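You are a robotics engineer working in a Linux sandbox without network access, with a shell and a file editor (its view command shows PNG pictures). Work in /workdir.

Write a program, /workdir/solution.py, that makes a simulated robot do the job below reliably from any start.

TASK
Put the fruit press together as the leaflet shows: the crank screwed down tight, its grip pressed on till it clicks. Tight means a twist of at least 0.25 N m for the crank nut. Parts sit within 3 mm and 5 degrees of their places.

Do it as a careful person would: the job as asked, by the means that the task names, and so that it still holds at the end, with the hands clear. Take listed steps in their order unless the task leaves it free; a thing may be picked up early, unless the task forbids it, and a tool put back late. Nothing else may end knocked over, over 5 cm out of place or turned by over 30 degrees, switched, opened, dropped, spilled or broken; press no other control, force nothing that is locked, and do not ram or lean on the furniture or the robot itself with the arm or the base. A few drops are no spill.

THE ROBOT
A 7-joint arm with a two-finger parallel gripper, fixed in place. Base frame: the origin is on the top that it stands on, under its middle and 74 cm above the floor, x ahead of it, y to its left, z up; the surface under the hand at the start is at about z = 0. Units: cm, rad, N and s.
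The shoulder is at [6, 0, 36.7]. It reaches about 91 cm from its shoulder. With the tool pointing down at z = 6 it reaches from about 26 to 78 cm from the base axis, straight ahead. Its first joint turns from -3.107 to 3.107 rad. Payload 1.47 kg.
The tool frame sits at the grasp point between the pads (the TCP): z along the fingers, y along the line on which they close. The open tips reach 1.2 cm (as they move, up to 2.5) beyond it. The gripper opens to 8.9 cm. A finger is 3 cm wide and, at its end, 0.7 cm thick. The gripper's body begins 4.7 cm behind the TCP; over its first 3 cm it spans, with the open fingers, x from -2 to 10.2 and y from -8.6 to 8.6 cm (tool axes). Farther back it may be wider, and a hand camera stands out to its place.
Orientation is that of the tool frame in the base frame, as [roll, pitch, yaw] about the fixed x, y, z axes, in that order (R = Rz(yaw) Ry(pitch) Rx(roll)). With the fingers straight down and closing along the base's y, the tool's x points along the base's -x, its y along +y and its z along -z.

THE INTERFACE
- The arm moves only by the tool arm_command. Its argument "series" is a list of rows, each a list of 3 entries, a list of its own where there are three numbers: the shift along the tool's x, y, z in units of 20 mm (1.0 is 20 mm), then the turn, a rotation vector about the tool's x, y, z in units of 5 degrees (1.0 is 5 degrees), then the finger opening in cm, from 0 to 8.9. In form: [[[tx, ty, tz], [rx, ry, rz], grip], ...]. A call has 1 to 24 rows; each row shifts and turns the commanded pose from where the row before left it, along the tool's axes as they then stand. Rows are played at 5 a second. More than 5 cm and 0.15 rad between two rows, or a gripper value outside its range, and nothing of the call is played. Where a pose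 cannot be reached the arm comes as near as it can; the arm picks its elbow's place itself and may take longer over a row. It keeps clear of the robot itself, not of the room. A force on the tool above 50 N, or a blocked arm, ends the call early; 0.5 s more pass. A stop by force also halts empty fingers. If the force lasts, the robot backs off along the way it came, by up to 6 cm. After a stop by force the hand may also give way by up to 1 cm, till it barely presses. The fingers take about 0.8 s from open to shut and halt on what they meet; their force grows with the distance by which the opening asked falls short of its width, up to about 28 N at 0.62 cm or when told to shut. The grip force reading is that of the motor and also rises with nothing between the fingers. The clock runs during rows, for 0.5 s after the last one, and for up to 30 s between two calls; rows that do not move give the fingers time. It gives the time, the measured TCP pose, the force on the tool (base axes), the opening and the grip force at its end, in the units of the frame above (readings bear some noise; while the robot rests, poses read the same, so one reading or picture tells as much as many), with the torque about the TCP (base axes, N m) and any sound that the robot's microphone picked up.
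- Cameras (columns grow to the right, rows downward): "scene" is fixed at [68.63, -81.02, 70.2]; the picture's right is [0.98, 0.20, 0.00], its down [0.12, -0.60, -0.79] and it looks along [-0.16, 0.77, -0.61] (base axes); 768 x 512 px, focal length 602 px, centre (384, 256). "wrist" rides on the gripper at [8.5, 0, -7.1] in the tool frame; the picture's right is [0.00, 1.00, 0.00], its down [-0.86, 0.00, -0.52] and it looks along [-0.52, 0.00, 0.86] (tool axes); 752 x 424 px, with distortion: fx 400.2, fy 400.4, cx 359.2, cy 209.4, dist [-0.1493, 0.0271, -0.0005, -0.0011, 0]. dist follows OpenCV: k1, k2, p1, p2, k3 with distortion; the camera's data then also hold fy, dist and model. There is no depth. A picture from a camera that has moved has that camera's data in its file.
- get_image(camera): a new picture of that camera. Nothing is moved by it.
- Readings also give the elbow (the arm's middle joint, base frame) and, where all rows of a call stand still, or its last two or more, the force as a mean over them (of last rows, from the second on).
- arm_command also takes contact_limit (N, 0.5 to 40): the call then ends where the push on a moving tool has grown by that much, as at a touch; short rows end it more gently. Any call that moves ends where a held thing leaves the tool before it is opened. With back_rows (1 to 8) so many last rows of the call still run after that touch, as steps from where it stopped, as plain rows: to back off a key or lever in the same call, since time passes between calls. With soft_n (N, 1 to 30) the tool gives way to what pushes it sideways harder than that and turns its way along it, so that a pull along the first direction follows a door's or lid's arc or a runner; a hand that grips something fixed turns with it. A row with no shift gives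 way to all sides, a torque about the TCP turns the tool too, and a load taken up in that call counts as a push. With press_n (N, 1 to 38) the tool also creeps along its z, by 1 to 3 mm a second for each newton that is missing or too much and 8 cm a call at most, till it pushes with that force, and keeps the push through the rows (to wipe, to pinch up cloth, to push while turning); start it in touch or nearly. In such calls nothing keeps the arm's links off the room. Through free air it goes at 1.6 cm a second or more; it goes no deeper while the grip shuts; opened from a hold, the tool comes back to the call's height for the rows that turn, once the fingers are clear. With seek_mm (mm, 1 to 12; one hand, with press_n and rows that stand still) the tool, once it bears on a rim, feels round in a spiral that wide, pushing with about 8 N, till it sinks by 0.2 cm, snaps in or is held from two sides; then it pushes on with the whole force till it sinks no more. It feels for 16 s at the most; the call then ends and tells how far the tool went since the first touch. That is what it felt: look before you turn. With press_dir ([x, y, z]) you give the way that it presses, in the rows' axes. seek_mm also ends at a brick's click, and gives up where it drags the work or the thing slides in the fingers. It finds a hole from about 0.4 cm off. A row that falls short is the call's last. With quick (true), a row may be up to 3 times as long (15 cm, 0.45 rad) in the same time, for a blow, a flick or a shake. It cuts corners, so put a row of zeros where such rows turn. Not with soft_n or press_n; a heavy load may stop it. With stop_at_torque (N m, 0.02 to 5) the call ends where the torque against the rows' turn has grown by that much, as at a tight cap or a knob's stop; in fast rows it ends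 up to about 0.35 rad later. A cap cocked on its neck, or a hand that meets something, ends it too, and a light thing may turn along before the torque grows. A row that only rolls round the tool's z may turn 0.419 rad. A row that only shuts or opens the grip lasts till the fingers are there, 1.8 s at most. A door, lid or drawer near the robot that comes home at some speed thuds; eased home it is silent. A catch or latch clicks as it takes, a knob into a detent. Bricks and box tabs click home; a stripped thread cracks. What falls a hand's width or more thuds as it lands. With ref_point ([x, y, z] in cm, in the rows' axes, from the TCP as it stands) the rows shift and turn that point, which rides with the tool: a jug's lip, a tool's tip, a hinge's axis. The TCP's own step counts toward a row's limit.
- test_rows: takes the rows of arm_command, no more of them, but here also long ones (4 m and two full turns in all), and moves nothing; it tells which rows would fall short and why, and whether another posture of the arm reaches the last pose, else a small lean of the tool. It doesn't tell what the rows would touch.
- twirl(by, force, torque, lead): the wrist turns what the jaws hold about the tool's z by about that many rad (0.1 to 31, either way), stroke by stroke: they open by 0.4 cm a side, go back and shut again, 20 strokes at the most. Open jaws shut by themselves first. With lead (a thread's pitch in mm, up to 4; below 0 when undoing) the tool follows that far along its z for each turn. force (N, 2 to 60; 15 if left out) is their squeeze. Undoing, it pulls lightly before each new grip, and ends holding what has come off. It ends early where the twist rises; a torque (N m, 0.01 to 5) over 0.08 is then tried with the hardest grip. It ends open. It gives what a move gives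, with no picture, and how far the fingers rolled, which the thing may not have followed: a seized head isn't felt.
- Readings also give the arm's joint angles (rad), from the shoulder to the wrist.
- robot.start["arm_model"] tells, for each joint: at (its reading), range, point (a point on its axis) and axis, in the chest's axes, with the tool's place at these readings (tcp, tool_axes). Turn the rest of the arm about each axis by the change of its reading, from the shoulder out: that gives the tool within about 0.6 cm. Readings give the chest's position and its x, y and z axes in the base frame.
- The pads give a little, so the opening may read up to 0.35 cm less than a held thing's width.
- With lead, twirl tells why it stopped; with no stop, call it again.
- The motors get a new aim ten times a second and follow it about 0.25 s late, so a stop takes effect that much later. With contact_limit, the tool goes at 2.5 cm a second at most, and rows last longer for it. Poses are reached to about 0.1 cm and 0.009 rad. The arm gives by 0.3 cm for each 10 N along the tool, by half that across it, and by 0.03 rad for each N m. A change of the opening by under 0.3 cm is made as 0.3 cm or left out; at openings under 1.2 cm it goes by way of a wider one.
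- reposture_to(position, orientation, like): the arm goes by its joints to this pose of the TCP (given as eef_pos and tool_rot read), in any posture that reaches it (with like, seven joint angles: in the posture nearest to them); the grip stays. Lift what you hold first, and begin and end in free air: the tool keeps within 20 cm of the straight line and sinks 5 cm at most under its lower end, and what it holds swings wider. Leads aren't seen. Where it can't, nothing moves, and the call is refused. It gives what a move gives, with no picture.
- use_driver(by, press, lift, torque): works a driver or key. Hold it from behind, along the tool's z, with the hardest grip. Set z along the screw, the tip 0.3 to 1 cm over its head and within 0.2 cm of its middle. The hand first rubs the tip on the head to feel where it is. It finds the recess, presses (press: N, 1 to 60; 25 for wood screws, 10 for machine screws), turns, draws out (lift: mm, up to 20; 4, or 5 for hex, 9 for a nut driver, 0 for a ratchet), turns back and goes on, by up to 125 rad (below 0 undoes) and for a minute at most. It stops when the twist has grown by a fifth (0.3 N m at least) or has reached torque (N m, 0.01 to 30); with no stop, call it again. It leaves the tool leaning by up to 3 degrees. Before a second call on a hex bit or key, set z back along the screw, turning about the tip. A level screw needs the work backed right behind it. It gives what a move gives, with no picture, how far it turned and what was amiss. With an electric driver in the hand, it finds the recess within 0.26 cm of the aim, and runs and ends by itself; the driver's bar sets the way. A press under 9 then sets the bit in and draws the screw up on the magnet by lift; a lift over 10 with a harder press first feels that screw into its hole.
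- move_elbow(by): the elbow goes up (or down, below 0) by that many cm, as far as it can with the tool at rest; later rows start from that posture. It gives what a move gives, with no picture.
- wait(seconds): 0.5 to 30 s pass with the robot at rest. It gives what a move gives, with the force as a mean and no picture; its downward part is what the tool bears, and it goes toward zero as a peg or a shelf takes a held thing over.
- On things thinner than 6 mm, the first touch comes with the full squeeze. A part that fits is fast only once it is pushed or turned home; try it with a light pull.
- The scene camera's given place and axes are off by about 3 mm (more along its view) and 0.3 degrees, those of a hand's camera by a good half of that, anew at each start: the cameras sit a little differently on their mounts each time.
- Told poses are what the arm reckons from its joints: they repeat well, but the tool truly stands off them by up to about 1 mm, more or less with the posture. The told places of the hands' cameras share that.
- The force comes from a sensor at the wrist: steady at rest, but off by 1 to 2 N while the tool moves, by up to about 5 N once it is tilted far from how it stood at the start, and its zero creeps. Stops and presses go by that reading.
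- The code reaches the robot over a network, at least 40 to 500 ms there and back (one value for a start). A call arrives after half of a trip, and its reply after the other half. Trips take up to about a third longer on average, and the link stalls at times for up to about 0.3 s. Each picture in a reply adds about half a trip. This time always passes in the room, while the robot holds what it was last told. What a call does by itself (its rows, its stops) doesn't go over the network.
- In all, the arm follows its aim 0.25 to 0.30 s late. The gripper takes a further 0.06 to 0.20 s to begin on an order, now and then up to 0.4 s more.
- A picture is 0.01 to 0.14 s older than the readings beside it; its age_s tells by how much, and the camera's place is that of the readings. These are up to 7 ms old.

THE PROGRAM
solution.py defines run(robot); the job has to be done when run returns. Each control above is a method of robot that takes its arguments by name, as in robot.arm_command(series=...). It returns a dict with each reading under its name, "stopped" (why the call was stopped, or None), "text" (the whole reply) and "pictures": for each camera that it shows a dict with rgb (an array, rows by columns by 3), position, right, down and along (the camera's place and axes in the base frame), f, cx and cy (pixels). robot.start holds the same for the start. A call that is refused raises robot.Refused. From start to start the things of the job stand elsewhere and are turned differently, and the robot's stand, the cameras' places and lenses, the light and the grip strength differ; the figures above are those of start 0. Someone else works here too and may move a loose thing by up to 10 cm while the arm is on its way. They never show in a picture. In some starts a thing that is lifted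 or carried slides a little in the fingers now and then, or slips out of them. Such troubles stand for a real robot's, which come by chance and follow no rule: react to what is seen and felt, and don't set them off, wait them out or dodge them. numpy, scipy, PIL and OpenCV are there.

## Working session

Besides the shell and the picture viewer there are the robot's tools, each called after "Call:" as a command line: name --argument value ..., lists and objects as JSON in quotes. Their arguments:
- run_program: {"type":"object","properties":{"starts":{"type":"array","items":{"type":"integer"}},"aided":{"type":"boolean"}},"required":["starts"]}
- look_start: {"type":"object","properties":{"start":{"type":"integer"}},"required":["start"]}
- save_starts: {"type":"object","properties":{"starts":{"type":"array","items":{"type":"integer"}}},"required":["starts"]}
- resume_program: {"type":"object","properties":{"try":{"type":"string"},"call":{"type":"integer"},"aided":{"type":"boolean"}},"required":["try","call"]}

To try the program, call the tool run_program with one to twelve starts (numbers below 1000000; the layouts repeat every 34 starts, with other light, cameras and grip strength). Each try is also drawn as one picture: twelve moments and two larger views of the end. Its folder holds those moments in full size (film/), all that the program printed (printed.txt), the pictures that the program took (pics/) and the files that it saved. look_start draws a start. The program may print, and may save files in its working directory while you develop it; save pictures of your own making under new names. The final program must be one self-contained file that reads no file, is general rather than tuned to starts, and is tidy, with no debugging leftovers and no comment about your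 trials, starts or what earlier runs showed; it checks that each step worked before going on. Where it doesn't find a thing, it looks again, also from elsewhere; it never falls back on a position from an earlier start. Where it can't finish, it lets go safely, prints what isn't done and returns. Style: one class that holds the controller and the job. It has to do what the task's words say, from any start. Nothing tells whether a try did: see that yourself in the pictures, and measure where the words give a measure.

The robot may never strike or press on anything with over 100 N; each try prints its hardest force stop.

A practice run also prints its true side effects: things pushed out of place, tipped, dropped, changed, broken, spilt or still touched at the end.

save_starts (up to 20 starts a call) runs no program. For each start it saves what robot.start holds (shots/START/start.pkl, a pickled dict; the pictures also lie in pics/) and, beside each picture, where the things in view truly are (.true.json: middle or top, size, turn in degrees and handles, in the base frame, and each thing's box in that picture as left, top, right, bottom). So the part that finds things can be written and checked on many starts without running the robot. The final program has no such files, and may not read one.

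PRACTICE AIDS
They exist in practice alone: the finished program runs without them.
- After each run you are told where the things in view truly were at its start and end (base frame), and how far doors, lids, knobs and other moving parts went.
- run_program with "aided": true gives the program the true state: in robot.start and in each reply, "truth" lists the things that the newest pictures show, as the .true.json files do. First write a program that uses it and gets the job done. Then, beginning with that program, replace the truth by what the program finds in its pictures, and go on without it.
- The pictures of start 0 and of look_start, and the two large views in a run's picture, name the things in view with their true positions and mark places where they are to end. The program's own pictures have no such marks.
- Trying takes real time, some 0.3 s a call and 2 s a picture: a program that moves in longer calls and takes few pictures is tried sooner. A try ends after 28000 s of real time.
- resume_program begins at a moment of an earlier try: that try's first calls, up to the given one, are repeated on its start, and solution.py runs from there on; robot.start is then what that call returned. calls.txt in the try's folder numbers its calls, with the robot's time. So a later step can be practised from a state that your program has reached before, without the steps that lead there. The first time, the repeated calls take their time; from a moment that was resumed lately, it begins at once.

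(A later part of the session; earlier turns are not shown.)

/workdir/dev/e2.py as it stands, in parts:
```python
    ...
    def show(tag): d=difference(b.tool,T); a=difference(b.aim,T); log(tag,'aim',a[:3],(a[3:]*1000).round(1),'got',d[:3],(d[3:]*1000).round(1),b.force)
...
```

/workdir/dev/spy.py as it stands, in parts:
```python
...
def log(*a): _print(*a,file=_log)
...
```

Call:
run_program --starts '[2,3,4,5,6,7,8,9]'

```text
start 2: the program ran to its end; ended at 630 s after 350 calls; force stops 0; side effects: none; picture: runs/014_start2/film.png
truly, at the start (base frame, cm): oak stave middle [22.3, 26.1, 4.6], turned 138.0 degrees; oak stave middle [28.0, 41.9, 5.3], turned 139.0 degrees; oak stave middle [32.7, 20.5, 1.9], turned -130.0 degrees; oak stave middle [36.4, 32.7, 1.8], turned -105.0 degrees; oak stave middle [33.2, 9.1, 1.9], turned 109.0 degrees; oak stave middle [20.7, 25.4, 3.6], turned -44.0 degrees; oak stave middle [33.1, 37.4, 1.5], turned -109.0 degrees; oak stave middle [56.7, 18.4, 5.3], turned 19.0 degrees; slotted ring middle [52.0, -16.1, 2.0], turned -46.0 degrees; pressing plunger middle [83.1, -22.1, 6.6], turned 142.0 degrees; spacer block middle [61.4, -33.1, 2.9], turned -119.0 degrees; thrust washer middle [25.4, 4.6, 1.8], turned -29.0 degrees; crank nut middle [62.7, -5.2, 2.7], turned -62.0 degrees; crank grip middle [17.6, 14.7, 2.6], turned 119.0 degrees; press pan middle [41.5, -0.9, 11.1], turned -45.0 degrees; fruit press board middle [44.2, 1.8, 1.6], turned -45.0 degrees
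truly, at the end (base frame, cm): oak stave middle [46.3, -3.8, 10.2], turned -134.0 degrees; oak stave middle [47.9, 0.0, 10.2], turned -90.0 degrees; oak stave middle [32.7, 20.5, 1.9], turned -130.0 degrees; oak stave middle [36.9, 0.0, 10.2], turned -90.0 degrees; oak stave middle [42.4, 5.5, 10.2], turned -180.0 degrees; oak stave middle [38.5, 3.9, 10.2], turned -135.0 degrees; oak stave middle [46.3, 3.9, 10.2], turned -45.0 degrees; oak stave middle [56.7, 18.4, 5.3], turned 19.0 degrees; slotted ring middle [52.0, -16.1, 2.0], turned -46.0 degrees; pressing plunger middle [83.1, -22.1, 6.6], turned 142.0 degrees; spacer block middle [61.4, -33.1, 2.9], turned -119.0 degrees; thrust washer middle [25.4, 4.6, 1.8], turned -29.0 degrees; crank nut middle [62.7, -5.2, 2.7], turned -62.0 degrees; crank grip middle [17.6, 14.7, 2.6], turned 119.0 degrees; press pan middle [41.5, -0.9, 11.1], turned -45.0 degrees; fruit press board middle [44.2, 1.8, 1.6], turned -45.0 degrees

start 3: the program did not end by itself; ended at 91 s after 60 calls; force stops 0; side effects: none; picture: runs/014_start3/film.png
truly, at the start (base frame, cm): oak stave middle [42.0, 53.2, 1.6], turned -18.0 degrees; oak stave middle [29.8, 28.7, 1.9], turned -174.0 degrees; oak stave middle [34.1, 51.9, 1.9], turned 93.0 degrees; oak stave middle [27.7, 45.6, 1.9], turned -166.0 degrees; oak stave middle [30.8, 39.7, 6.7], turned 29.0 degrees; oak stave middle [39.9, 36.6, 1.9], turned -177.0 degrees; oak stave middle [48.4, 40.0, 1.9], turned -166.0 degrees; oak stave middle [52.8, 32.0, 5.3], turned -107.0 degrees; slotted ring middle [22.9, -8.5, 2.0], turned 96.0 degrees; pressing plunger middle [35.5, -27.2, 7.0], turned -52.0 degrees; spacer block middle [21.5, -23.4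, 2.9], turned 25.0 degrees; thrust washer middle [23.6, 33.4, 1.8], turned 136.0 degrees; crank nut middle [45.2, 2.3, 2.7], turned -116.0 degrees; crank grip middle [23.6, 27.9, 2.6], turned 114.0 degrees; press pan middle [28.7, 10.0, 11.1], turned -90.0 degrees; fruit press board middle [32.5, 10.0, 1.6], turned -90.0 degrees
truly, at the end (base frame, cm): oak stave middle [42.0, 53.2, 1.6], turned -18.0 degrees; oak stave middle [29.8, 28.7, 1.9], turned -174.0 degrees; oak stave middle [34.1, 51.9, 1.9], turned 93.0 degrees; oak stave middle [27.7, 45.6, 1.9], turned -166.0 degrees; oak stave middle [30.8, 39.7, 6.7], turned 29.0 degrees; oak stave middle [39.9, 36.6, 1.9], turned -177.0 degrees; oak stave middle [48.4, 40.0, 1.9], turned -166.0 degrees; oak stave middle [52.8, 32.0, 5.3], turned -107.0 degrees; slotted ring middle [22.9, -8.5, 2.0], turned 96.0 degrees; pressing plunger middle [35.5, -27.2, 7.0], turned -52.0 degrees; spacer block middle [21.5, -23.4, 2.9], turned 25.0 degrees; thrust washer middle [23.6, 33.4, 1.8], turned 136.0 degrees; crank nut middle [45.2, 2.3, 2.7], turned -116.0 degrees; crank grip middle [23.6, 27.9, 2.6], turned 114.0 degrees; press pan middle [28.7, 10.0, 11.1], turned -90.0 degrees; fruit press board middle [32.5, 10.0, 1.6], turned -90.0 degrees

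start 4: the program ran to its end; ended at 1253 s after 660 calls; force stops 0; side effects: none; picture: runs/014_start4/film.png
truly, at the start (base frame, cm): oak stave middle [45.4, 4.5, 3.5], turned -35.0 degrees; oak stave middle [39.6, 9.8, 1.9], turned 157.0 degrees; oak stave middle [47.8, 0.6, 1.9], turned 173.0 degrees; oak stave middle [53.4, -10.4, 0.5], turned 54.0 degrees; oak stave middle [24.8, -11.1, 1.9], turned -81.0 degrees; oak stave middle [34.4, -9.7, 3.6], turned 116.0 degrees; oak stave middle [31.5, 10.8, 1.9], turned 101.0 degrees; oak stave middle [46.4, -32.1, 1.9], turned 162.0 degrees; slotted ring middle [17.7, -53.5, 2.0], turned -105.0 degrees; pressing plunger middle [42.4, -66.0, 7.0], turned -70.0 degrees; spacer block middle [22.1, -68.4, 2.9], turned -121.0 degrees; thrust washer middle [22.2, -15.6, 1.8], turned 122.0 degrees; crank nut middle [41.9, -53.0, 2.7], turned 172.0 degrees; crank grip middle [14.1, -13.6, 2.1], turned -179.0 degrees
truly, at the end (base frame, cm): oak stave middle [33.9, -33.9, 10.2], turned -135.0 degrees; oak stave middle [26.1, -33.9, 10.2], turned 135.0 degrees; oak stave middle [33.9, -26.1, 10.2], turned -45.0 degrees; oak stave middle [30.0, -24.5, 10.2], turned -180.0 degrees; oak stave middle [35.5, -30.0, 10.2], turned 90.0 degrees; oak stave middle [30.0, -35.5, 10.2], turned 0.0 degrees; oak stave middle [24.5, -30.0, 10.2], turned 90.0 degrees; oak stave middle [26.1, -26.1, 10.2], turned 44.0 degrees; slotted ring middle [4.6, -44.0, 0.6], turned -91.0 degrees; pressing plunger middle [42.4, -66.0, 7.0], turned -70.0 degrees; spacer block middle [22.1, -68.4, 2.9], turned -121.0 degrees; thrust washer middle [22.2, -15.6, 1.8], turned 122.0 degrees; crank nut middle [41.9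, -53.0, 2.7], turned 172.0 degrees; press pan middle [28.7, -30.0, 11.1], turned -90.0 degrees; fruit press board middle [32.5, -30.0, 1.6], turned -90.0 degrees

start 5: the program ran to its end; ended at 467 s after 251 calls; force stops 0; side effects: fp crank is still touched; picture: runs/014_start5/film.png
truly, at the start (base frame, cm): oak stave middle [40.2, 0.2, 6.7], turned 25.0 degrees; oak stave middle [29.8, -9.7, 1.9], turned 168.0 degrees; oak stave middle [37.6, -5.9, 1.9], turned 178.0 degrees; oak stave middle [28.5, -22.3, 1.9], turned 155.0 degrees; oak stave middle [54.9, -2.2, 0.5], turned 93.0 degrees; oak stave middle [38.3, 6.3, 1.9], turned -89.0 degrees; oak stave middle [47.2, 4.4, 1.9], turned -156.0 degrees; oak stave middle [47.8, -16.8, 1.9], turned 167.0 degrees; slotted ring middle [25.5, -56.5, 2.0], turned -90.0 degrees; pressing plunger middle [44.1, -72.0, 7.0], turned -90.0 degrees; spacer block middle [20.1, -68.0, 2.9], turned 17.0 degrees; thrust washer middle [19.9, -11.2, 1.8], turned 1.0 degrees; crank nut middle [37.5, -58.6, 2.7], turned 97.0 degrees; crank grip middle [19.2, -21.0, 2.6], turned -124.0 degrees; press pan middle [28.7, -35.0, 11.1], turned -90.0 degrees; fruit press board middle [32.5, -35.0, 1.6], turned -90.0 degrees
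truly, at the end (base frame, cm): oak stave middle [40.2, 0.2, 6.7], turned 25.0 degrees; oak stave middle [29.8, -9.7, 1.9], turned 168.0 degrees; oak stave middle [37.6, -5.9, 1.9], turned 178.0 degrees; oak stave middle [28.5, -22.3, 1.9], turned 155.0 degrees; oak stave middle [54.9, -2.2, 0.5], turned 93.0 degrees; oak stave middle [38.3, 6.3, 1.9], turned -89.0 degrees; oak stave middle [47.2, 4.4, 1.9], turned -156.0 degrees; oak stave middle [47.8, -16.8, 1.9], turned 167.0 degrees; slotted ring middle [25.5, -56.5, 2.0], turned -90.0 degrees; pressing plunger middle [29.9, -35.1, 10.4], turned -57.0 degrees; spacer block middle [30.0, -35.1, 17.5], turned 38.0 degrees; thrust washer middle [30.0, -35.0, 19.4], turned 83.0 degrees; crank nut middle [30.5, -33.2, 23.0], turned 73.0 degrees; crank grip middle [19.2, -21.0, 2.6], turned -124.0 degrees; press pan middle [28.7, -35.0, 11.1], turned -90.0 degrees; fruit press board middle [32.5, -35.0, 1.6], turned -90.0 degrees

start 6: the program ran to its end; ended at 453 s after 307 calls; force stops 0; side effects: none; picture: runs/014_start6/film.png
truly, at the start (base frame, cm): oak stave middle [67.1, 25.1, 2.9], turned 133.0 degrees; oak stave middle [78.8, 24.3, 2.0], turned -66.0 degrees; oak stave middle [72.5, 19.6, 1.9], turned -48.0 degrees; oak stave middle [56.7, 14.6, 1.9], turned 129.0 degrees; oak stave middle [66.5, 24.1, 1.9], turned 148.0 degrees; oak stave middle [77.7, 16.1, 3.6], turned 143.0 degrees; oak stave middle [73.2, 7.4, 6.7], turned -168.0 degrees; oak stave middle [68.9, -3.6, 5.3], turned 45.0 degrees; slotted ring middle [24.0, -12.0, 2.0], turned -135.0 degrees; pressing plunger middle [22.6, -28.9, 7.0], turned -49.0 degrees; spacer block middle [11.4, -16.2,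 2.9], turned 17.0 degrees; thrust washer middle [37.5, 17.4, 0.4], turned -55.0 degrees; crank nut middle [32.6, -31.4, 2.7], turned 34.0 degrees; crank grip middle [46.5, 22.1, 2.6], turned 126.0 degrees; fruit press leaflet middle [45.6, -39.3, 13.3], turned -136.0 degrees; press pan middle [41.5, 0.9, 11.1], turned -135.0 degrees
truly, at the end (base frame, cm): oak stave middle [46.4, 3.9, 10.2], turned 134.0 degrees; oak stave middle [46.3, -3.9, 10.2], turned -136.0 degrees; oak stave middle [72.5, 19.6, 1.9], turned -48.0 degrees; oak stave middle [56.7, 14.6, 1.9], turned 129.0 degrees; oak stave middle [66.5, 24.1, 1.9], turned 148.0 degrees; oak stave middle [48.0, 0.0, 10.2], turned 90.0 degrees; oak stave middle [38.5, -3.9, 10.2], turned 136.0 degrees; oak stave middle [42.5, -5.5, 10.2], turned -180.0 degrees; slotted ring middle [24.0, -12.0, 2.0], turned -135.0 degrees; pressing plunger middle [22.6, -28.9, 7.0], turned -49.0 degrees; spacer block middle [11.4, -16.2, 2.9], turned 17.0 degrees; thrust washer middle [37.5, 17.4, 0.4], turned -55.0 degrees; crank nut middle [32.6, -31.4, 2.7], turned 34.0 degrees; crank grip middle [46.5, 22.1, 2.6], turned 126.0 degrees; press pan middle [41.5, 0.9, 11.1], turned -135.0 degrees; fruit press board middle [44.2, -1.8, 1.6], turned -135.0 degrees

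start 7: the program ran to its end; ended at 536 s after 303 calls; force stops 0; side effects: fp crank is still touched; picture: runs/014_start7/film.png
truly, at the start (base frame, cm): oak stave middle [26.0, 25.9, 3.3], turned -15.0 degrees; oak stave middle [32.4, 24.0, 1.9], turned -128.0 degrees; oak stave middle [36.8, 16.9, 1.9], turned 55.0 degrees; oak stave middle [37.4, 33.6, 1.2], turned 46.0 degrees; oak stave middle [29.0, 41.2, 5.3], turned 105.0 degrees; oak stave middle [20.0, 35.2, 1.9], turned 133.0 degrees; oak stave middle [21.1, 18.7, 1.9], turned 69.0 degrees; oak stave middle [58.5, 8.4, 1.9], turned -142.0 degrees; slotted ring middle [47.3, -24.7, 1.9], turned 81.0 degrees; pressing plunger middle [76.6, -23.7, 7.0], turned -27.0 degrees; spacer block middle [59.6, -32.4, 2.9], turned -53.0 degrees; thrust washer middle [24.9, 13.6, 1.8], turned 90.0 degrees; crank nut middle [61.6, -5.5, 2.7], turned 82.0 degrees; crank grip middle [23.9, 3.4, 2.6], turned -107.0 degrees; press pan middle [41.5, -0.9, 11.1], turned -45.0 degrees; fruit press board middle [44.2, 1.8, 1.6], turned -45.0 degrees
truly, at the end (base frame, cm): oak stave middle [26.1, 26.0, 3.2], turned -15.0 degrees; oak stave middle [32.4, 24.0, 1.9], turned -128.0 degrees; oak stave middle [36.8, 16.9, 1.9], turned 55.0 degrees; oak stave middle [37.7, 33.8, 0.5], turned 45.0 degrees; oak stave middle [29.0, 41.2, 5.3], turned 105.0 degrees; oak stave middle [20.0, 35.2, 1.9], turned 133.0 degrees; oak stave middle [21.1, 18.7, 1.9], turned 69.0 degrees; oak stave middle [58.5, 8.4, 1.9], turned -142.0 degrees; slotted ring middle [47.2, -24.7, 1.9], turned 81.0 degrees; pressing plunger middle [42.5, 0.1, 10.4], turned 76.0 degrees; spacer block middle [42.5, 0.0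, 17.5], turned -28.0 degrees; thrust washer middle [44.0, 0.6, 20.6], turned 91.0 degrees; crank nut middle [40.8, 0.6, 24.2], turned 167.0 degrees; press pan middle [41.5, -0.9, 11.1], turned -45.0 degrees; fruit press board middle [44.2, 1.8, 1.6], turned -45.0 degrees

start 8: the program ran to its end; ended at 733 s after 442 calls; force stops 0; side effects: none; picture: runs/014_start8/film.png
truly, at the start (base frame, cm): oak stave middle [28.5, 9.1, 1.9], turned 179.0 degrees; oak stave middle [36.5, -5.5, 3.3], turned -82.0 degrees; oak stave middle [29.9, -2.4, 1.9], turned 176.0 degrees; oak stave middle [43.3, 0.1, 3.6], turned 95.0 degrees; oak stave middle [50.5, -4.4, 0.5], turned 180.0 degrees; oak stave middle [43.9, 11.6, 1.9], turned 93.0 degrees; oak stave middle [36.2, 0.2, 3.4], turned -72.0 degrees; oak stave middle [45.5, -35.5, 1.9], turned 174.0 degrees; slotted ring middle [25.1, -55.0, 2.0], turned 149.0 degrees; pressing plunger middle [36.4, -75.4, 6.4], turned -152.0 degrees; spacer block middle [20.5, -71.9, 2.9], turned -22.0 degrees; thrust washer middle [16.9, -12.6, 1.8], turned 21.0 degrees; crank nut middle [44.4, -53.4, 2.7], turned -69.0 degrees; crank grip middle [26.3, -16.9, 2.6], turned 68.0 degrees; press pan middle [28.7, -30.0, 11.1], turned -90.0 degrees; fruit press board middle [32.5, -30.0, 1.6], turned -90.0 degrees
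truly, at the end (base frame, cm): oak stave middle [33.9, -33.9, 10.2], turned -135.0 degrees; oak stave middle [30.0, -35.5, 10.2], turned 180.0 degrees; oak stave middle [29.9, -2.4, 1.9], turned 176.0 degrees; oak stave middle [30.0, -24.5, 10.2], turned 0.0 degrees; oak stave middle [50.5, -4.4, 0.5], turned 180.0 degrees; oak stave middle [33.9, -26.1, 10.2], turned -45.0 degrees; oak stave middle [26.1, -26.2, 10.2], turned 45.0 degrees; oak stave middle [35.5, -30.0, 10.2], turned -90.0 degrees; slotted ring middle [25.1, -55.0, 2.0], turned 149.0 degrees; pressing plunger middle [36.4, -75.4, 6.4], turned -152.0 degrees; spacer block middle [20.5, -71.9, 2.9], turned -22.0 degrees; thrust washer middle [16.9, -12.6, 1.8], turned 21.0 degrees; crank nut middle [44.4, -53.4, 2.7], turned -69.0 degrees; crank grip middle [26.3, -16.9, 2.6], turned 68.0 degrees; press pan middle [28.7, -30.0, 11.1], turned -90.0 degrees; fruit press board middle [32.5, -30.0, 1.6], turned -90.0 degrees

start 9: the program ran to its end; ended at 342 s after 204 calls; force stops 0; side effects: none; picture: runs/014_start9/film.png
truly, at the start (base frame, cm): oak stave middle [38.8, 6.7, 2.9], turned -7.0 degrees; oak stave middle [39.2, -4.4, 6.7], turned 30.0 degrees; oak stave middle [47.8, -1.4, 1.9], turned -171.0 degrees; oak stave middle [39.3, 4.6, 1.9], turned -14.0 degrees; oak stave middle [41.4, 8.9, 3.9], turned -69.0 degrees; oak stave middle [29.5, -1.2, 2.8], turned -7.0 degrees; oak stave middle [28.0, -6.6, 1.9], turned 156.0 degrees; oak stave middle [46.8, -28.2, 1.9], turned -142.0 degrees; slotted ring middle [19.1, -51.3, 2.0], turned -99.0 degrees; pressing plunger middle [31.3, -76.2, 6.3], turned 39.0 degrees; spacer block middle [20.2, -64.2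, 2.9], turned 83.0 degrees; thrust washer middle [15.3, -8.5, 1.2], turned 100.0 degrees; crank nut middle [37.7, -61.9, 2.7], turned -169.0 degrees; crank grip middle [20.7, -5.3, 2.6], turned 104.0 degrees; press pan middle [28.7, -30.0, 11.1], turned -90.0 degrees; fruit press board middle [32.5, -30.0, 1.6], turned -90.0 degrees
truly, at the end (base frame, cm): oak stave middle [38.8, 6.7, 2.9], turned -7.0 degrees; oak stave middle [39.2, -4.4, 6.7], turned 30.0 degrees; oak stave middle [47.7, -1.4, 1.9], turned -171.0 degrees; oak stave middle [39.3, 4.6, 1.9], turned -14.0 degrees; oak stave middle [41.5, 8.9, 3.9], turned -69.0 degrees; oak stave middle [29.5, -1.2, 2.8], turned -8.0 degrees; oak stave middle [28.0, -6.6, 1.9], turned 156.0 degrees; oak stave middle [46.8, -28.2, 1.9], turned -142.0 degrees; slotted ring middle [19.1, -51.3, 2.0], turned -99.0 degrees; pressing plunger middle [30.0, -30.1, 10.4], turned -27.0 degrees; spacer block middle [30.0, -30.0, 17.5], turned 89.0 degrees; thrust washer middle [15.3, -8.5, 1.2], turned 101.0 degrees; crank nut middle [37.7, -61.9, 2.7], turned -169.0 degrees; crank grip middle [20.7, -5.3, 2.6], turned 104.0 degrees; press pan middle [28.7, -30.0, 11.1], turned -90.0 degrees; fruit press board middle [32.5, -30.0, 1.6], turned -90.0 degrees
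```

```bash
cd /workdir; tail -5 runs/014_start3/printed.txt; tail -2 runs/014_start3/log.txt; cat > dev/show.sh <<'EOF'
#!/bin/bash
# show.sh run pattern-to-drop
sed 's/  */ /g; s/\[calls/[c/; s/ pic [0-9]* cpu/ cpu/; s/arr, //; s/, arr//; s/(arr)//; s/ -> None / /; s/plan(//' /workdir/runs/$1/log.txt
EOF
chmod +x dev/show.sh; dev/show.sh 014_start5 | tail -n +15 | cut -c1-170 | grep -v -E "inspect|bring_over|let_go"; ls -l --time-style=full-iso runs/014_start*/log.txt | awk '{print $7,$9}' | cut -c1-8,19-
```

```text
inspect([ 31.97 -18.07   2.  ], 27, 38, 3) -> [3] [calls 36-45 pic 11 cpu 9] 
stave[-35.13 10.19 6.64] t0 q0.91
stave[-39.32 17.2 1.85] t90 q0.82
plan_transfer(plunger[37.04 13.99 6.98] t0 q0.89) -> plunger g5 w3.2 c1.7 tilt 35/35 open 5.4/5.4) [c 62-61 cpu 1] 
 measure_held() -> True [c 73-73 cpu 0] q0.87 w3.20 moved [-0.06 -0.07 0.09] [ 0.35 -0.22 0.22]
take(plunger g5 w3.2 c1.7 tilt 35/35 open 5.4/5.4), [2]) -> True [c 62-73 cpu 0] 
 REFUSED 74 reposture_to {'position': array([ 39.96, -56.23, 43.66]), 'like': array([-1.33, 0.24, 0.08, 1.84, -1.6 , -0.31, 1.24]), 'orientation': array([ 2.82, -1.06, -0
 REFUSED 75 reposture_to {'position': array([ 29.43, -34.72, 34.19]), 'like': array([-1.47, -0.1 , 0.15, 2.2 , -2.44, -0.71, 1.87]), 'orientation': array([ 3.13, -0.61, -
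 measure_held() -> True [c 77-77 cpu 0] q0.80 w3.20 moved [-0. 0.01 0.03] [-0.05 0.12 -0.04]
 measure_held() -> True [c 80-80 cpu 0] q0.79 w3.20 moved [-0. -0. 0.01] [-0.02 0.02 0.02]
 rest at [ 0.05 0.07 21.19] F [-0.2 -0.3 -1.1] [ 0.03 -0.02 0.04]
 sink(16.00, 3.00, 0.10) [c 83-83 cpu 0] at [ 0.03 -0. 19.96] F [ 0.3 0.3 -0.9]
 sink(0.80, 7.00, 0.40) [c 84-85 cpu 0] at [0.11 0.08 4.81] F [ 0.4 2.2 -0.6]
 sink(-0.35, 7.00, 0.12) [c 86-86 cpu 0] at [0.11 0.05 4.63] F [0.2 1.2 0.4]
 rest at [0.11 0.11 4.62] F [-0.2 2. 4.9] [-0.05 0.02 -0.08]
 sink(-0.35, 8.00, 0.12) [c 90-90 cpu 0] at [0.04 0.07 4.7 ] F [-0.3 -0.6 0.6]
 rest at [0.09 0.07 4.7 ] F [-1.9 -1.7 6. ] [ 0.2 -0.05 0.08]
 sink(-0.35, 9.00, 0.12) [c 94-94 cpu 0] at [0.09 0.11 4.61] F [0.6 1.4 0.3]
 rest at [0.03 0.08 4.6 ] F [2.1 1.1 4.7] [ 0.08 -0.06 0.03]
 sink(-0.35, 10.00, 0.12) [c 98-98 cpu 0] at [0.06 0.03 4.6 ] F [ 0.4 0.1 -0.2]
 rest at [0.05 0.04 4.6 ] F [-1.4 0.2 5. ] [ 0.12 -0.14 0.02]
 sink(-0.35, 11.00, 0.12) [c 102-102 cpu 0] at [0.06 0.06 4.6 ] F [0.1 1.1 0.8]
 rest at [0.08 0.07 4.59] F [-0.6 1.4 5.7] [-0.06 0.05 -0.01]
 sink(-0.35, 12.00, 0.12) [c 106-106 cpu 0] at [0.09 0.09 4.59] F [ 2. -2.5 0.1]
 rest at [0.08 0.09 4.58] F [ 0.5 -3. 5.6] [ 0.14 -0.09 -0.03]
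 sink(-0.35, 13.00, 0.12) [c 110-110 cpu 0] at [0.07 0.04 4.57] F [-0.6 0. 0.2]
 rest at [0.09 0.1 4.55] F [-0.9 -0.4 4.6] [ 0.18 -0.07 0.01]
insert(16.80) -> False [c 81-113 cpu 0] at [-0.08 0.08 4.59] F [ 1.6 2.7 -1.6]
 seated False 2 [0.02 0.24 0.17] [1.16 0.4 0.85] q0.98
TOP plunger 15.952399154482698 plunger[ 0.11 -0.06 10.35] t0 q0.98
plan_transfer(spacer[32.98 -9.98 2.91] t1 q0.80) -> spacer g3 w4.8 c1.2 tilt 14/15 open 7.0/7.0) [c 134-133 cpu 2] 
 measure_held() -> True [c 145-145 cpu 0] q0.86 w4.77 moved [ 0.03 -0. 0.16] [-0.48 0.53 -0.04]
take(spacer g3 w4.8 c1.2 tilt 14/15 open 7.0/7.0), [2]) -> True [c 134-145 cpu 0] 
 measure_held() -> True [c 148-148 cpu 0] q0.86 w4.77 moved [-0.02 -0. 0.01] [-0.01 -0.18 0.08]
 measure_held() -> True [c 151-151 cpu 0] q0.90 w4.77 moved [ 0.01 -0. -0. ] [0.04 0.13 0.09]
 rest at [ 0.04 0. 21.16] F [-0.1 -0.3 -0.3] [ 0.04 -0.03 0.01]
 sink(4.05, 3.00, 0.10) [c 154-154 cpu 0] at [ 0.05 0.01 20.03] F [ 0.2 -0.2 -0.1]
 sink(0.80, 7.00, 0.40) [c 155-155 cpu 0] at [ 0.06 0.03 16.81] F [-0.2 -0.2 -0.2]
 sink(-0.35, 7.00, 0.12) [c 156-156 cpu 0] at [ 0.05 0.06 15.82] F [-1. 0.7 3. ]
insert(4.85) -> True [c 152-156 cpu 0] at [ 0.05 0.06 15.82] F [-1. 0.7 3. ]
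 seated True 2 [0. 0.04 0.16] [-0.53 -1.66 -1.37] q0.86
TOP spacer 18.973635164694358 spacer[ 0.11 0.03 17.47] t2 q0.86
 REFUSED 170 reposture_to {'position': array([ 16.01, -18.06, 22.74]), 'like': array([-1.39, -0.87, 0.28, 2.99, 0.32, 1.09, 0.72]), 'orientation': array([ 3.14, 0.1 , -2.
plan_transfer(washer[-23.81 -10.04 1.83] t3 q0.88) -> washer g1 w3.4 c1.2 tilt 3/0 open 5.6/5.6) [c 173-172 cpu 1] 
 measure_held() -> True [c 187-187 cpu 0] q0.87 w3.36 moved [-0.12 -0.01 0.2 ] [-0.39 4.38 0.05]
take(washer g1 w3.4 c1.2 tilt 3/0 open 5.6/5.6), [2]) -> True [c 173-187 cpu 1] 
 REFUSED 188 reposture_to {'position': array([ 56.51, -29.07, 33.06]), 'like': array([-1.56, 0.13, 1.11, 2.25, 0.95, 0.09, -1.72]), 'orientation': array([ 2.65, -0.66, 0.
 REFUSED 189 reposture_to {'position': array([ 44.95, -29.29, 32.49]), 'like': array([-1.08, -0.16, 0.4 , 2.33, 0.28, 0.63, -1.23]), 'orientation': array([ 2.89, -0.26, 0
 measure_held() -> True [c 192-192 cpu 0] q0.77 w3.36 moved [-0.03 -0.01 0.03] [-0.12 -0.24 0.03]
 measure_held() -> True [c 195-195 cpu 0] q0.77 w3.36 moved [-0.01 0. 0.01] [-0.06 -0.09 0.01]
 rest at [ 0.04 0.01 21.18] F [ 0.3 -0.2 -0.1] [0.02 0.03 0. ]
 sink(1.03, 3.00, 0.10) [c 198-198 cpu 0] at [-0.04 -0.01 20.51] F [ 0.1 -0.2 -0.3]
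 sink(0.24, 7.00, 0.12) [c 199-199 cpu 0] at [-0.02 0.02 19.25] F [ 0. -0.7 -0.3]
 sink(-0.35, 8.00, 0.12) [c 200-200 cpu 0] at [ 0.02 0.06 18.87] F [-1.9 1.9 5.5]
insert(1.83) -> True [c 196-200 cpu 0] at [ 0.02 0.06 18.87] F [-1.9 1.9 5.5]
 seated False 2 [0.02 0. 0.04] [ 0.26 -1.48 -0.06] q0.46
TOP washer 19.70905629746612 washer[ 0.02 0.05 19.31] t1 q0.46
plan_transfer(nut[23.68 7.51 2.72] t88 q0.66) -> nut g40 w1.0 c4.9 tilt 4/90 open 3.2/3.2) [c 221-220 cpu 1] 
 measure_held() -> True [c 232-232 cpu 0] q0.73 w1.09 moved [-0.03 -0.04 0.03] [ 0.3 -0.34 -0.17]
take(nut g40 w1.0 c4.9 tilt 4/90 open 3.2/3.2), [3]) -> True [c 221-232 cpu 0] 
 measure_held() -> True [c 235-235 cpu 0] q0.57 w1.09 moved [0. 0.02 0.05] [-0.46 -0.78 -0.03]
 measure_held() -> True [c 238-238 cpu 0] q0.60 w1.09 moved [ 0.07 -0.01 0.23] [ 0.6 -2.07 -0.1 ]
 rest at [ 0.02 -0.04 21.13] F [ 0.3 0.5 -2.3] [ 0.01 0. -0.07]
 sink(0.29, 3.00, 0.10) [c 241-241 cpu 0] at [-0.01 -0.03 20.83] F [ 0. 1.6 -1.3]
 sink(-0.18, 7.00, 0.12) [c 242-242 cpu 0] at [-0. -0.01 20.82] F [0.4 0.6 0.2]
 call 243 arm_command {'press_n': 6, 'seek_mm': 4} F [-4. 4.3 3. ] M [ 0.01 -0.04 -0.2 ] w 1.09 | None | ['the tool went since the first touch: [0.29, 0.05, -0.02]']
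 rest at [ 0.01 0.04 20.81] F [-4. 4.3 3. ] [ 0.01 -0.04 -0.2 ]
 sink(-0.20, 8.00, 0.12) [c 244-244 cpu 0] at [ 0.03 0.05 20.81] F [-2. 2.2 2.1]
insert(1.09) -> False [c 239-244 cpu 0] at [ 0.03 0.05 20.81] F [-2. 2.2 2.1]
05:21:13 runs/014_start2/log.txt
05:08:47 runs/014_start3/log.txt
05:32:36 runs/014_start4/log.txt
05:20:09 runs/014_start5/log.txt
05:17:40 runs/014_start6/log.txt
05:22:42 runs/014_start7/log.txt
05:22:18 runs/014_start8/log.txt
05:15:48 runs/014_start9/log.txt
```

```bash
cd /workdir && dev/show.sh 014_start7 | sed -n '/TOP spacer/,$p' | grep -v -E "REFUSED|bring_over" | cut -c1-170 | head -32; echo; dev/show.sh 014_start9 | sed -n '/TOP spacer/,$p' | grep -v REFUSED | cut -c1-150 | head; echo; dev/show.sh 014_start4 | sed -n '/plan_transfer(ring/,$p' | grep -v REFUSED | cut -c1-150 | head -24
```

```text
TOP spacer 18.979618114898848 spacer[ 0.02 0.08 17.47] t2 q0.94
inspect([25. 13.67 1.83], 12, 25, 2) -> [2] [c 182-187 cpu 2] 
plan_transfer(washer[-22. -2.74 1.79] t4 q0.88) -> washer g10 w3.4 c1.6 tilt 4/0 open 5.6/5.6) [c 188-187 cpu 1] 
 call 194 arm_command {} F [-0.1 0.1 0.2] M [-0.01 0. -0.01] w 5.57 | stopped in row 1: the arm was blocked (arm near the robot's body); the commanded pose is n | ['stops
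 call 195 arm_command {'contact_limit': 4.0} F [0.1 0.3 0. ] M [-0.05 0.04 -0.01] w 5.57 | stopped in row 1: the arm was blocked (arm near the robot's body); the commande
take(washer g10 w3.4 c1.6 tilt 4/0 open 5.6/5.6), [2]) -> False [c 188-196 cpu 0] 
inspect([25.01 13.68 1.79], 12, 25, 3) -> [3] [c 197-206 cpu 2] 
plan_transfer(washer[-21.98 -2.73 1.77] t2 q0.88) -> washer g2 w3.4 c1.3 tilt 8/10 open 5.6/5.6) [c 207-206 cpu 1] 
 measure_held() -> True [c 217-217 cpu 0] q0.77 w3.12 moved [-0.16 0.07 0.01] [-0.35 0.39 0.12]
take(washer g2 w3.4 c1.3 tilt 8/10 open 5.6/5.6), [3]) -> True [c 207-217 cpu 0] 
 measure_held() -> True [c 220-220 cpu 0] q0.84 w3.12 moved [-0.42 0. 0.83] [ 0.52 -1.89 -0.14]
 measure_held() -> True [c 223-223 cpu 0] q0.84 w3.12 moved [ 0.02 -0. -0.02] [ 0.35 -0.29 -0.09]
 measure_held() -> True [c 226-226 cpu 0] q0.86 w3.12 moved [ 0.01 0.01 -0.02] [ 0.18 0.18 -0.06]
 rest at [ 0. 0.01 21.16] F [-0.2 0.3 -0.3] [-0.04 -0.03 -0.02]
 call 229 arm_command {'contact_limit': 3.0} F [-0.3 0.3 -0.1] M [-0.03 0. -0.02] w 3.12 | stopped in row 11: the force on the tool changed by as much as was asked; the c
 sink(1.02, 3.00, 0.10) [c 229-229 cpu 0] at [ 0.01 0.01 20.41] F [-0.3 0.3 -0.1]
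 call 230 arm_command {'contact_limit': 7.0} F [-0.2 0.1 0.2] M [ 0. 0.02 -0.03] w 3.12 | stopped in row 5: the force on the tool changed by as much as was asked; the com
 sink(0.13, 7.00, 0.12) [c 230-230 cpu 0] at [ 0.06 0.06 20.42] F [-0.2 0.1 0.2]
 rest at [ 0.06 0.06 20.42] F [-0.1 -0.2 3.4] [-0.07 0.01 -0.02]
 call 234 arm_command {'contact_limit': 7.0} F [-0.3 0. 0.1] M [ 0.02 -0.01 -0.02] w 3.12 | stopped in row 2: the force on the tool changed by as much as was asked; the c
 sink(0.80, 7.00, 0.40) [c 234-234 cpu 0] at [ 0.16 0.03 20.38] F [-0.3 0. 0.1]
 call 235 arm_command {'contact_limit': 8.0} F [-0.3 0.1 0.4] M [ 0.01 -0.01 -0.02] w 3.12 | stopped in row 5: the force on the tool changed by as much as was asked; the 
 sink(0.10, 8.00, 0.12) [c 235-235 cpu 0] at [ 0.14 0.06 20.37] F [-0.3 0.1 0.4]
 rest at [ 0.1 0. 20.39] F [-0.7 -0.1 4.1] [-0.05 0.04 -0.03]
 call 239 arm_command {'contact_limit': 7.0} F [-0.4 0.2 -0.1] M [-0.03 -0.02 -0.03] w 3.12 | stopped in row 2: the force on the tool changed by as much as was asked; the
 sink(0.80, 7.00, 0.40) [c 239-239 cpu 0] at [ 0.03 -0.01 20.37] F [-0.4 0.2 -0.1]
 call 240 arm_command {'contact_limit': 9.0} F [-0.4 0.3 0.6] M [-0.04 0. -0.03] w 3.12 | stopped in row 6: the force on the tool changed by as much as was asked; the com
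 sink(0.09, 9.00, 0.12) [c 240-240 cpu 0] at [ 0.08 0.07 20.33] F [-0.4 0.3 0.6]
 rest at [ 0.11 0.02 20.34] F [-1.4 0.2 4.2] [-0.06 0.05 -0.03]
 call 244 arm_command {'contact_limit': 7.0} F [0.2 0.3 0.9] M [-0.1 -0.04 -0.02] w 3.12 | stopped in row 2: the force on the tool changed by as much as was asked; the co
 sink(0.80, 7.00, 0.40) [c 244-244 cpu 0] at [ 0.05 -0.02 20.36] F [0.2 0.3 0.9]
 call 245 arm_command {'contact_limit': 10.0} F [-0.1 0.1 0.6] M [-0.03 0. -0.02] w 3.12 | stopped in row 6: the force on the tool changed by as much as was asked; the co

TOP spacer 19.019582905119627 spacer[ 0.05 -0.06 17.52] t2 q0.86
inspect([15.25 -8.49 1.29], 12, 25, 2) -> [2] [c 173-183 cpu 0] 
plan_transfer(washer[-21.47 -14.75 1.29] t34 q0.79) [c 184-183 cpu 0] 
plan_transfer(washer[-21.47 -14.75 1.29] t34 q0.79) [c 184-183 cpu 0] 
inspect([15.16 -8.44 1.29], 12, 25, 3) -> [3] [c 184-192 cpu 0] 
plan_transfer(washer[-21.4 -14.74 1.2 ] t32 q0.81) [c 193-192 cpu 0] 
plan_transfer(washer[-21.4 -14.74 1.2 ] t32 q0.81) [c 193-192 cpu 0] 
inspect([15.18 -8.51 1.2 ], 12, 25, 3) -> [3] [c 193-203 cpu 1] 
plan_transfer(washer[-21.41 -14.77 1.15] t32 q0.78) [c 204-203 cpu 0] 
plan_transfer(washer[-21.41 -14.77 1.15] t32 q0.78) [c 204-203 cpu 0] 

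 plan_transfer(ring[ 23.5 -12.32 2.05] t0 q0.90) -> ring g21 w2.6 c3.1 tilt 14/14 open 4.8/4.8) [c 473-472 cpu 1] 
 measure_held() -> True [c 484-484 cpu 0] q0.98 w2.60 moved [-0.21 -0.03 -0.02] [ 0.58 0.11 -1.32]
 take(ring g21 w2.6 c3.1 tilt 14/14 open 4.8/4.8), [2]) -> True [c 473-484 cpu 0] 
 bring_over(2.30) [c 485-484 cpu 0] 
 call 486 reposture_to {} F [-0.6 0.8 0.6] M [-0.1 -0.09 0. ] w 1.68 | the held thing left the tool; the commanded pose is now the measured one | ['he
 bring_over(0.80) [c 486-486 cpu 0] 
 set_down(0.00) -> False [c 486-486 cpu 0] 
 put_aside() [c 485-486 cpu 0] 
 inspect([ 26.01 -48.04 2. ], 16, 30, 3) -> [3] [c 487-497 cpu 1] 
 inspect([ 42. -66.05 2. ], 16, 30, 3) -> [3] [c 498-505 cpu 0] 
 inspect([ 44.01 -48.05 2. ], 16, 30, 3) -> [3] [c 506-513 cpu 1] 
 inspect([ 24. -66.04 2. ], 16, 30, 3) -> [3] [c 514-521 cpu 1] 
 inspect([ 16.02 -30.03 2. ], 16, 30, 3) -> [3] [c 522-531 cpu 2] 
 inspect([ 40.02 -30.05 2. ], 16, 30, 3) -> [3] [c 532-540 cpu 2] 
 inspect([ 31.99 -82.04 2. ], 16, 30, 3) -> [3] [c 541-552 cpu 1] 
 inspect([ 8. -56.03 2. ], 16, 30, 3) -> [3] [c 553-562 cpu 2] 
 search(ring) -> True [c 487-562 cpu 11] 
 inspect([ 3.37 -51.89 0.63], 12, 25, 2) -> [2] [c 563-568 cpu 0] 
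 plan_transfer(ring[ 21.84 -26.64 0.58] t0 q0.83) -> ring g33 w2.6 c3.2 tilt 14/14 open 4.8/4.8) [c 569-568 cpu 2] 
 measure_held() -> True [c 580-580 cpu 0] q0.87 w2.60 moved [-0.22 -0.04 -0.01] [-0.31 0.23 1.17]
 take(ring g33 w2.6 c3.2 tilt 14/14 open 4.8/4.8), [2]) -> True [c 569-580 cpu 0] 
 bring_over(2.30) [c 581-580 cpu 0] 
 measure_held() -> True [c 583-583 cpu 0] q0.97 w2.60 moved [-0. 0. 0.01] [-0.06 -0.04 0.01]
 measure_held() -> True [c 586-586 cpu 0] q0.96 w2.60 moved [ 0. -0. -0.] [ 0.02 0.03 -0.01]
```

```bash
cd /workdir && for s in 2 4 6 8; do echo "== $s"; dev/show.sh 014_start$s | sed -n '/plan_transfer(ring/q;p' | grep -E "plan_transfer|take\(.*False|insert|seated False|fit_part.*False|set_down|call |measure_held.*False|bring_over.*None|search" | sed 's/plan_transfer(stave/PT/; s/stave g/g/; s/ open.*//; s/ at \[.*//; s/ cpu [0-9]*//' | cut -c1-100 | tr '\n' ';' | sed 's/insert(1.50) -> /I/g; s/  */ /g' | fold -w 4000; echo; done
```

```text
== 2
 PT[-32.71 4.23 4.61] t90 q0.91) -> g80 w3.3 c3.8 tilt 40/50; ITrue [c 80-83]; PT[-39.78 19.45 5.34] t0 q0.79) -> g128 w1.0 c1.2 tilt 20/20; ITrue [c 115-118]; PT[-33.07 19.88 1.52] t98 q0.90) -> g81 w3.3 c3.7 tilt 35/50; ITrue [c 148-151]; PT[-21.42 7.57 1.91] t90 q0.85) [c 162-161] ; PT[-21.42 7.57 1.91] t90 q0.85) [c 162-161] ; PT[-21.42 7.57 1.91] t90 q0.85) [c 162-161] ; PT[-12.89 -0.08 1.88] t90 q0.87) -> g15 w3.3 c5.8 tilt 1/90; ITrue [c 189-192]; PT[-33.3 2.66 3.58] t90 q0.91) -> g56 w3.3 c3.2 tilt 30/60; ITrue [c 227-230]; PT[-27.66 20.12 1.38] t95 q0.91) [c 248-247] ; PT[-27.66 20.12 1.38] t95 q0.91) -> g81 w3.3 c3.3 tilt 39/50; ITrue [c 266-269]; set_down(1.50) -> True [c 260-271] ; PT[-23.72 4.08 6.87] t0 q0.84) -> g128 w1.0 c1.5 tilt 20/20; ITrue [c 295-298]; PT[-21.41 7.61 1.91] t90 q0.85) [c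 313-312] ; PT[-21.41 7.61 1.91] t90 q0.85) [c 313-312] ; PT[-21.41 7.61 1.91] t90 q0.85) [c 313-312] ; PT[-21.4 7.6 1.94] t90 q0.89) [c 322-321] ; PT[-21.4 7.6 1.94] t90 q0.89) [c 322-321] ; PT[-21.4 7.6 1.94] t90 q0.89) [c 322-321] ; PT[-21.41 7.6 1.93] t90 q0.87) [c 331-330] ; PT[-21.41 7.6 1.93] t90 q0.87) [c 331-330] ; PT[-21.41 7.6 1.93] t90 q0.87) [c 331-330] ; PT[-21.41 7.59 1.89] t90 q0.89) [c 340-339] ; PT[-21.41 7.59 1.89] t90 q0.89) [c 340-339] ; PT[-21.41 7.59 1.89] t90 q0.89) [c 340-339] ; PT[-21.42 7.61 1.92] t90 q0.86) [c 349-348] ; PT[-21.42 7.61 1.92] t90 q0.86) [c 349-348] ; PT[-21.42 7.61 1.92] t90 q0.86) [c 349-348] ;fit_part(stave, 1.50) -> False [c 302-348] ;
== 4
 PT[-20.28 4.34 3.63] t90 q0.85) -> g32 w3.3 c3.4 tilt 15/75; ITrue [c 87-94]; seated False 1 [-0.01 0.08 -0.28] [0.07 0.03 0.39] q0.79; PT[-39.81 9.55 1.86] t90 q0.75) [c 114-113] ; PT[-34.55 15.41 3.49] t98 q0.81) -> g83 w3.3 c4.1 tilt 35/50; ITrue [c 136-144]; PT[-18.95 -5.24 1.97] t90 q0.94) -> g81 w3.3 c4.2 tilt 40/50; ITrue [c 178-181]; PT[-39.82 9.51 1.91] t90 q0.93) -> g87 w3.3 c4.5 tilt 40/50; take(g87 w3.3 c4.5 tilt 40/50; PT[-39.85 9.55 1.88] t89 q0.84) -> g87 w3.3 c4.4 tilt 39/50; take(g87 w3.3 c4.4 tilt 39/50; PT[-30.63 17.76 1.93] t90 q0.83) -> g65 w3.3 c4.8 tilt 30/60; ITrue [c 247-254]; PT[-19.69 23.32 0.51] t90 q0.81) -> g59 w3.3 c3.4 tilt 30/60; ITrue [c 286-305]; PT[ 2.26 16.32 1.88] t89 q0.79) [c 322-321] ; PT[ 2.26 16.32 1.88] t89 q0.79) -> g57 w3.3 c3.0 tilt 29/60; ITrue [c 343-346]; set_down(1.50) -> True [c 337-348] ; PT[ 0.05 -5.53 10.27] t0 q0.81) -> g156 w1.0 c1.6 tilt 20/20; ITrue [c 378-381]; PT[-40.83 1.5 1.96] t90 q0.91) -> g86 w3.3 c3.8 tilt 40/50; ITrue [c 413-420]; PT[-39.85 9.54 1.95] t90 q0.94) -> g33 w3.3 c4.0 tilt 15/75; ITrue [c 457-460];
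== 6
 PT[-26.93 16.53 6.66] t0 q0.88) -> g133 w1.0 c1.5 tilt 28/28; ITrue [c 80-83]; PT[-16.22 21.23 5.28] t0 q0.92) -> g128 w1.0 c1.6 tilt 20/20; ITrue [c 116-119]; PT[-42.77 8.48 2.03] t107 q0.85) -> g113 w3.3 c4.0 tilt 33/40; call 140 arm_command {} F [ 1.4 0. -0.2] M [0.01 0.16 0.03] w 2.34 | stopped in row 6: the held thi; measure_held() -> False [c 141-140] q0.00 w2.34 moved [0. 0. 0.] [0. 0. 0.]; take(g113 w3.3 c4.0 tilt 33/40; PT[-20.38 -0.22 1.93] t90 q0.80) [c 148-147] ; PT[-20.38 -0.22 1.93] t90 q0.80) [c 148-147] ; PT[-20.38 -0.22 1.93] t90 q0.80) [c 148-147] ; PT[-37.21 6.8 3.37] t95 q0.90) -> g83 w3.3 c3.4 tilt 36/50; ITrue [c 176-179]; PT[-35.12 7.39 1.91] t90 q0.83) [c 195-194] ; PT[-36.29 13.59 3.62] t90 q0.95) -> g81 w3.3 c3.7 tilt 40/50; ITrue [c 217-220]; PT[-35.09 -0.25 2.92] t90 q0.89) -> g65 w3.3 c5.5 tilt 30/60; ITrue [c 252-255]; PT[-34.07 0.01 1.94] t90 q0.87) [c 267-266] ; PT[-35.09 7.36 1.91] t90 q0.75) [c 267-266] ; PT[-34.07 0.01 1.94] t90 q0.87) [c 267-266] ; PT[-34.07 0.01 1.94] t90 q0.87) [c 267-266] ; PT[-35.09 7.36 1.91] t90 q0.75) [c 267-266] ; PT[-35.09 7.36 1.91] t90 q0.75) [c 267-266] ; PT[-35.12 7.33 1.92] t90 q0.92) [c 277-276] ; PT[-34.09 0.01 1.91] t90 q0.86) [c 277-276] ; PT[-35.12 7.33 1.92] t90 q0.92) [c 277-276] ; PT[-35.12 7.33 1.92] t90 q0.92) [c 277-276] ; PT[-34.09 0.01 1.91] t90 q0.86) [c 277-276] ; PT[-34.09 0.01 1.91] t90 q0.86) [c 277-276] ; PT[-34.08 0. 1.91] t90 q0.87) [c 286-285] ; PT[-35.11 7.36 1.89] t90 q0.72) [c 286-285] ; PT[-34.08 0. 1.91] t90 q0.87) [c 286-285] ; PT[-34.08 0. 1.91] t90 q0.87) [c 286-285] ; PT[-35.11 7.36 1.89] t90 q0.72) [c 286-285] ; PT[-35.11 7.36 1.89] t90 q0.72) [c 286-285] ; PT[-20.36 -0.22 1.9 ] t90 q0.84) [c 297-296] ; PT[-20.36 -0.22 1.9 ] t90 q0.84) [c 297-296] ; PT[-20.36 -0.22 1.9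 ] t90 q0.84) [c 297-296] ; PT[-35.1 7.29 1.97] t90 q0.92) [c 307-306] ; PT[-34.09 -0.02 1.94] t90 q0.87) [c 307-306] ; PT[-35.1 7.29 1.97] t90 q0.92) [c 307-306] ; PT[-35.1 7.29 1.97] t90 q0.92) [c 307-306] ; PT[-34.09 -0.02 1.94] t90 q0.87) [c 307-306] ; PT[-34.09 -0.02 1.94] t90 q0.87) [c 307-306] ;fit_part(stave, 1.50) -> False [c 259-306] ;
== 8
 PT[-24.5 6.64 3.33] t106 q0.81) -> g57 w3.3 c3.8 tilt 14/60; ITrue [c 90-97]; PT[-41.54 14.04 1.96] t90 q0.91) -> g80 w3.3 c6.8 tilt 40/50; take(g80 w3.3 c6.8 tilt 40/50; PT[-39.06 -1.34 1.88] t89 q0.87) -> g81 w3.3 c4.2 tilt 41/50; ITrue [c 151-154]; PT[ 5.51 15.51 1.9 ] t90 q0.90) -> g81 w3.3 c4.1 tilt 40/50; ITrue [c 188-191]; PT[-30.01 13.48 3.65] t91 q0.84) -> g57 w3.3 c3.2 tilt 29/60; take(g57 w3.3 c3.2 tilt 29/60; PT[-25.62 20.54 0.63] t90 q0.75) [c 223-222] ; PT[-30.07 13.42 3.72] t89 q0.81) -> g57 w3.3 c3.3 tilt 29/60; take(g57 w3.3 c3.3 tilt 29/60; PT[-41.56 14.01 1.91] t90 q0.87) -> g56 w3.3 c3.9 tilt 30/60; ITrue [c 258-261]; PT[-29.99 13.38 3.69] t89 q0.81) -> g57 w3.3 c3.6 tilt 29/60; take(g57 w3.3 c3.6 tilt 29/60; PT[-25.62 20.52 0.67] t90 q0.75) [c 294-293] ; PT[-30.07 13.44 3.71] t89 q0.84) -> g58 w3.3 c3.5 tilt 31/60; ITrue [c 313-316]; PT[-30.21 6.28 3.42] t107 q0.74) [c 330-329] ; PT[-30.21 6.28 3.42] t107 q0.74) -> g57 w3.3 c2.7 tilt 15/60; ITrue [c 349-352]; set_down(1.50) -> True [c 342-354] ; PT[ 0.02 -5.52 10.25] t0 q0.71) -> g128 w1.0 c1.8 tilt 20/20; ITrue [c 384-387]; PT[-27.55 0. 1.92] t90 q0.82) [c 399-398] ; PT[-27.55 0. 1.92] t90 q0.82) [c 399-398] ; PT[-27.55 0. 1.92] t90 q0.82) [c 399-398] ; PT[-27.54 0.02 1.93] t90 q0.88) [c 409-408] ; PT[-27.54 0.02 1.93] t90 q0.88) [c 409-408] ; PT[-27.54 0.02 1.93] t90 q0.88) [c 409-408] ; PT[-27.57 -0.01 1.89] t90 q0.90) [c 420-419] ; PT[-27.57 -0.01 1.89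] t90 q0.90) [c 420-419] ; PT[-27.57 -0.01 1.89] t90 q0.90) [c 420-419] ; PT[-25.5 20.56 0.51] t90 q0.91) [c 431-430] ; PT[-25.5 20.56 0.51] t90 q0.91) [c 431-430] ; PT[-25.5 20.56 0.51] t90 q0.91) [c 431-430] ; PT[-27.58 -0.03 1.87] t90 q0.90) [c 441-440] ; PT[-27.58 -0.03 1.87] t90 q0.90) [c 441-440] ; PT[-27.58 -0.03 1.87] t90 q0.90) [c 441-440] ;fit_part(stave, 1.50) -> False [c 391-440] ;
```

```bash
cd /workdir && grep -h "near the robot" runs/014_start*/log.txt | cut -c1-420; dev/show.sh 014_start8 | grep -B3 -E "take\(.*False" | cut -c1-200 | grep -v plan_tr| head -20; dev/show.sh 014_start4 | grep -B2 -E "take\(.*False" | cut -c1-200 | grep -v plan_tr | head; ls runs/014_start7/pics | awk -F_ '$1>212 && $1<235' | grep png | tr '\n' ' '
```

```text
   call 194 arm_command {} F [-0.1  0.1  0.2] M [-0.01  0.   -0.01] w 5.57 | stopped in row 1: the arm was blocked (arm near the robot's body); the commanded pose is n | ['stops so far: 1']
   call 195 arm_command {'contact_limit': 4.0} F [0.1 0.3 0. ] M [-0.05  0.04 -0.01] w 5.57 | stopped in row 1: the arm was blocked (arm near the robot's body); the commanded pose is n | ['stops so far: 2']
fit_part(stave, 1.50) -> True [c 60-100 cpu 2] 
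 inspect([44.05 11.46 1.89], 12, 25, 2) -> [2] [c 101-110 cpu 0] 
 take(stave g80 w3.3 c6.8 tilt 40/50 open 4.1/5.5), [2]) -> False [c 111-120 cpu 0] 
--
fit_part(stave, 1.50) -> True [c 158-194 cpu 2] 
 inspect([50.52 -4.44 0.71], 12, 25, 3) -> [3] [c 195-205 cpu 0] 
 take(stave g57 w3.3 c3.2 tilt 29/60 open 5.5/5.5), [3]) -> False [c 206-210 cpu 0] 
--
 inspect([43.51 -0.06 3.65], 12, 25, 3) -> [3] [c 211-222 cpu 0] 
 take(stave g57 w3.3 c3.3 tilt 29/60 open 5.5/5.5), [3]) -> False [c 223-227 cpu 0] 
--
fit_part(stave, 1.50) -> True [c 195-264 cpu 3] 
 inspect([50.57 -4.45 0.63], 12, 25, 3) -> [3] [c 265-276 cpu 0] 
 take(stave g57 w3.3 c3.6 tilt 29/60 open 5.5/5.5), [3]) -> False [c 277-281 cpu 0] 
 inspect([31.49 10.72 1.91], 12, 25, 2) -> [2] [c 185-191 cpu 0] 
 take(stave g87 w3.3 c4.5 tilt 40/50 open 4.7/5.5), [2]) -> False [c 192-200 cpu 0] 
--
 inspect([39.57 9.76 1.89], 12, 25, 2) -> [2] [c 201-209 cpu 0] 
 take(stave g87 w3.3 c4.4 tilt 39/50 open 4.7/5.5), [2]) -> False [c 210-218 cpu 0] 
--
 call 659 arm_command {} F [-0.7 1. 0.3] M [-0.13 -0.12 0.03] w 1.68 | stopped in row 1: the held thing left the tool; the commanded pose is now the measured one | []
 measure_held() -> False [c 660-659 cpu 0] q0.00 w1.68 moved [0. 0. 0.] [0. 0. 0.]
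 take(ring g9 w2.6 c3.2 tilt 14/14 open 4.8/4.8), [2]) -> False [c 649-659 cpu 0] 
214_wrist.png 217_wrist.png 221_wrist.png 228_wrist.png 234_wrist.png 
```

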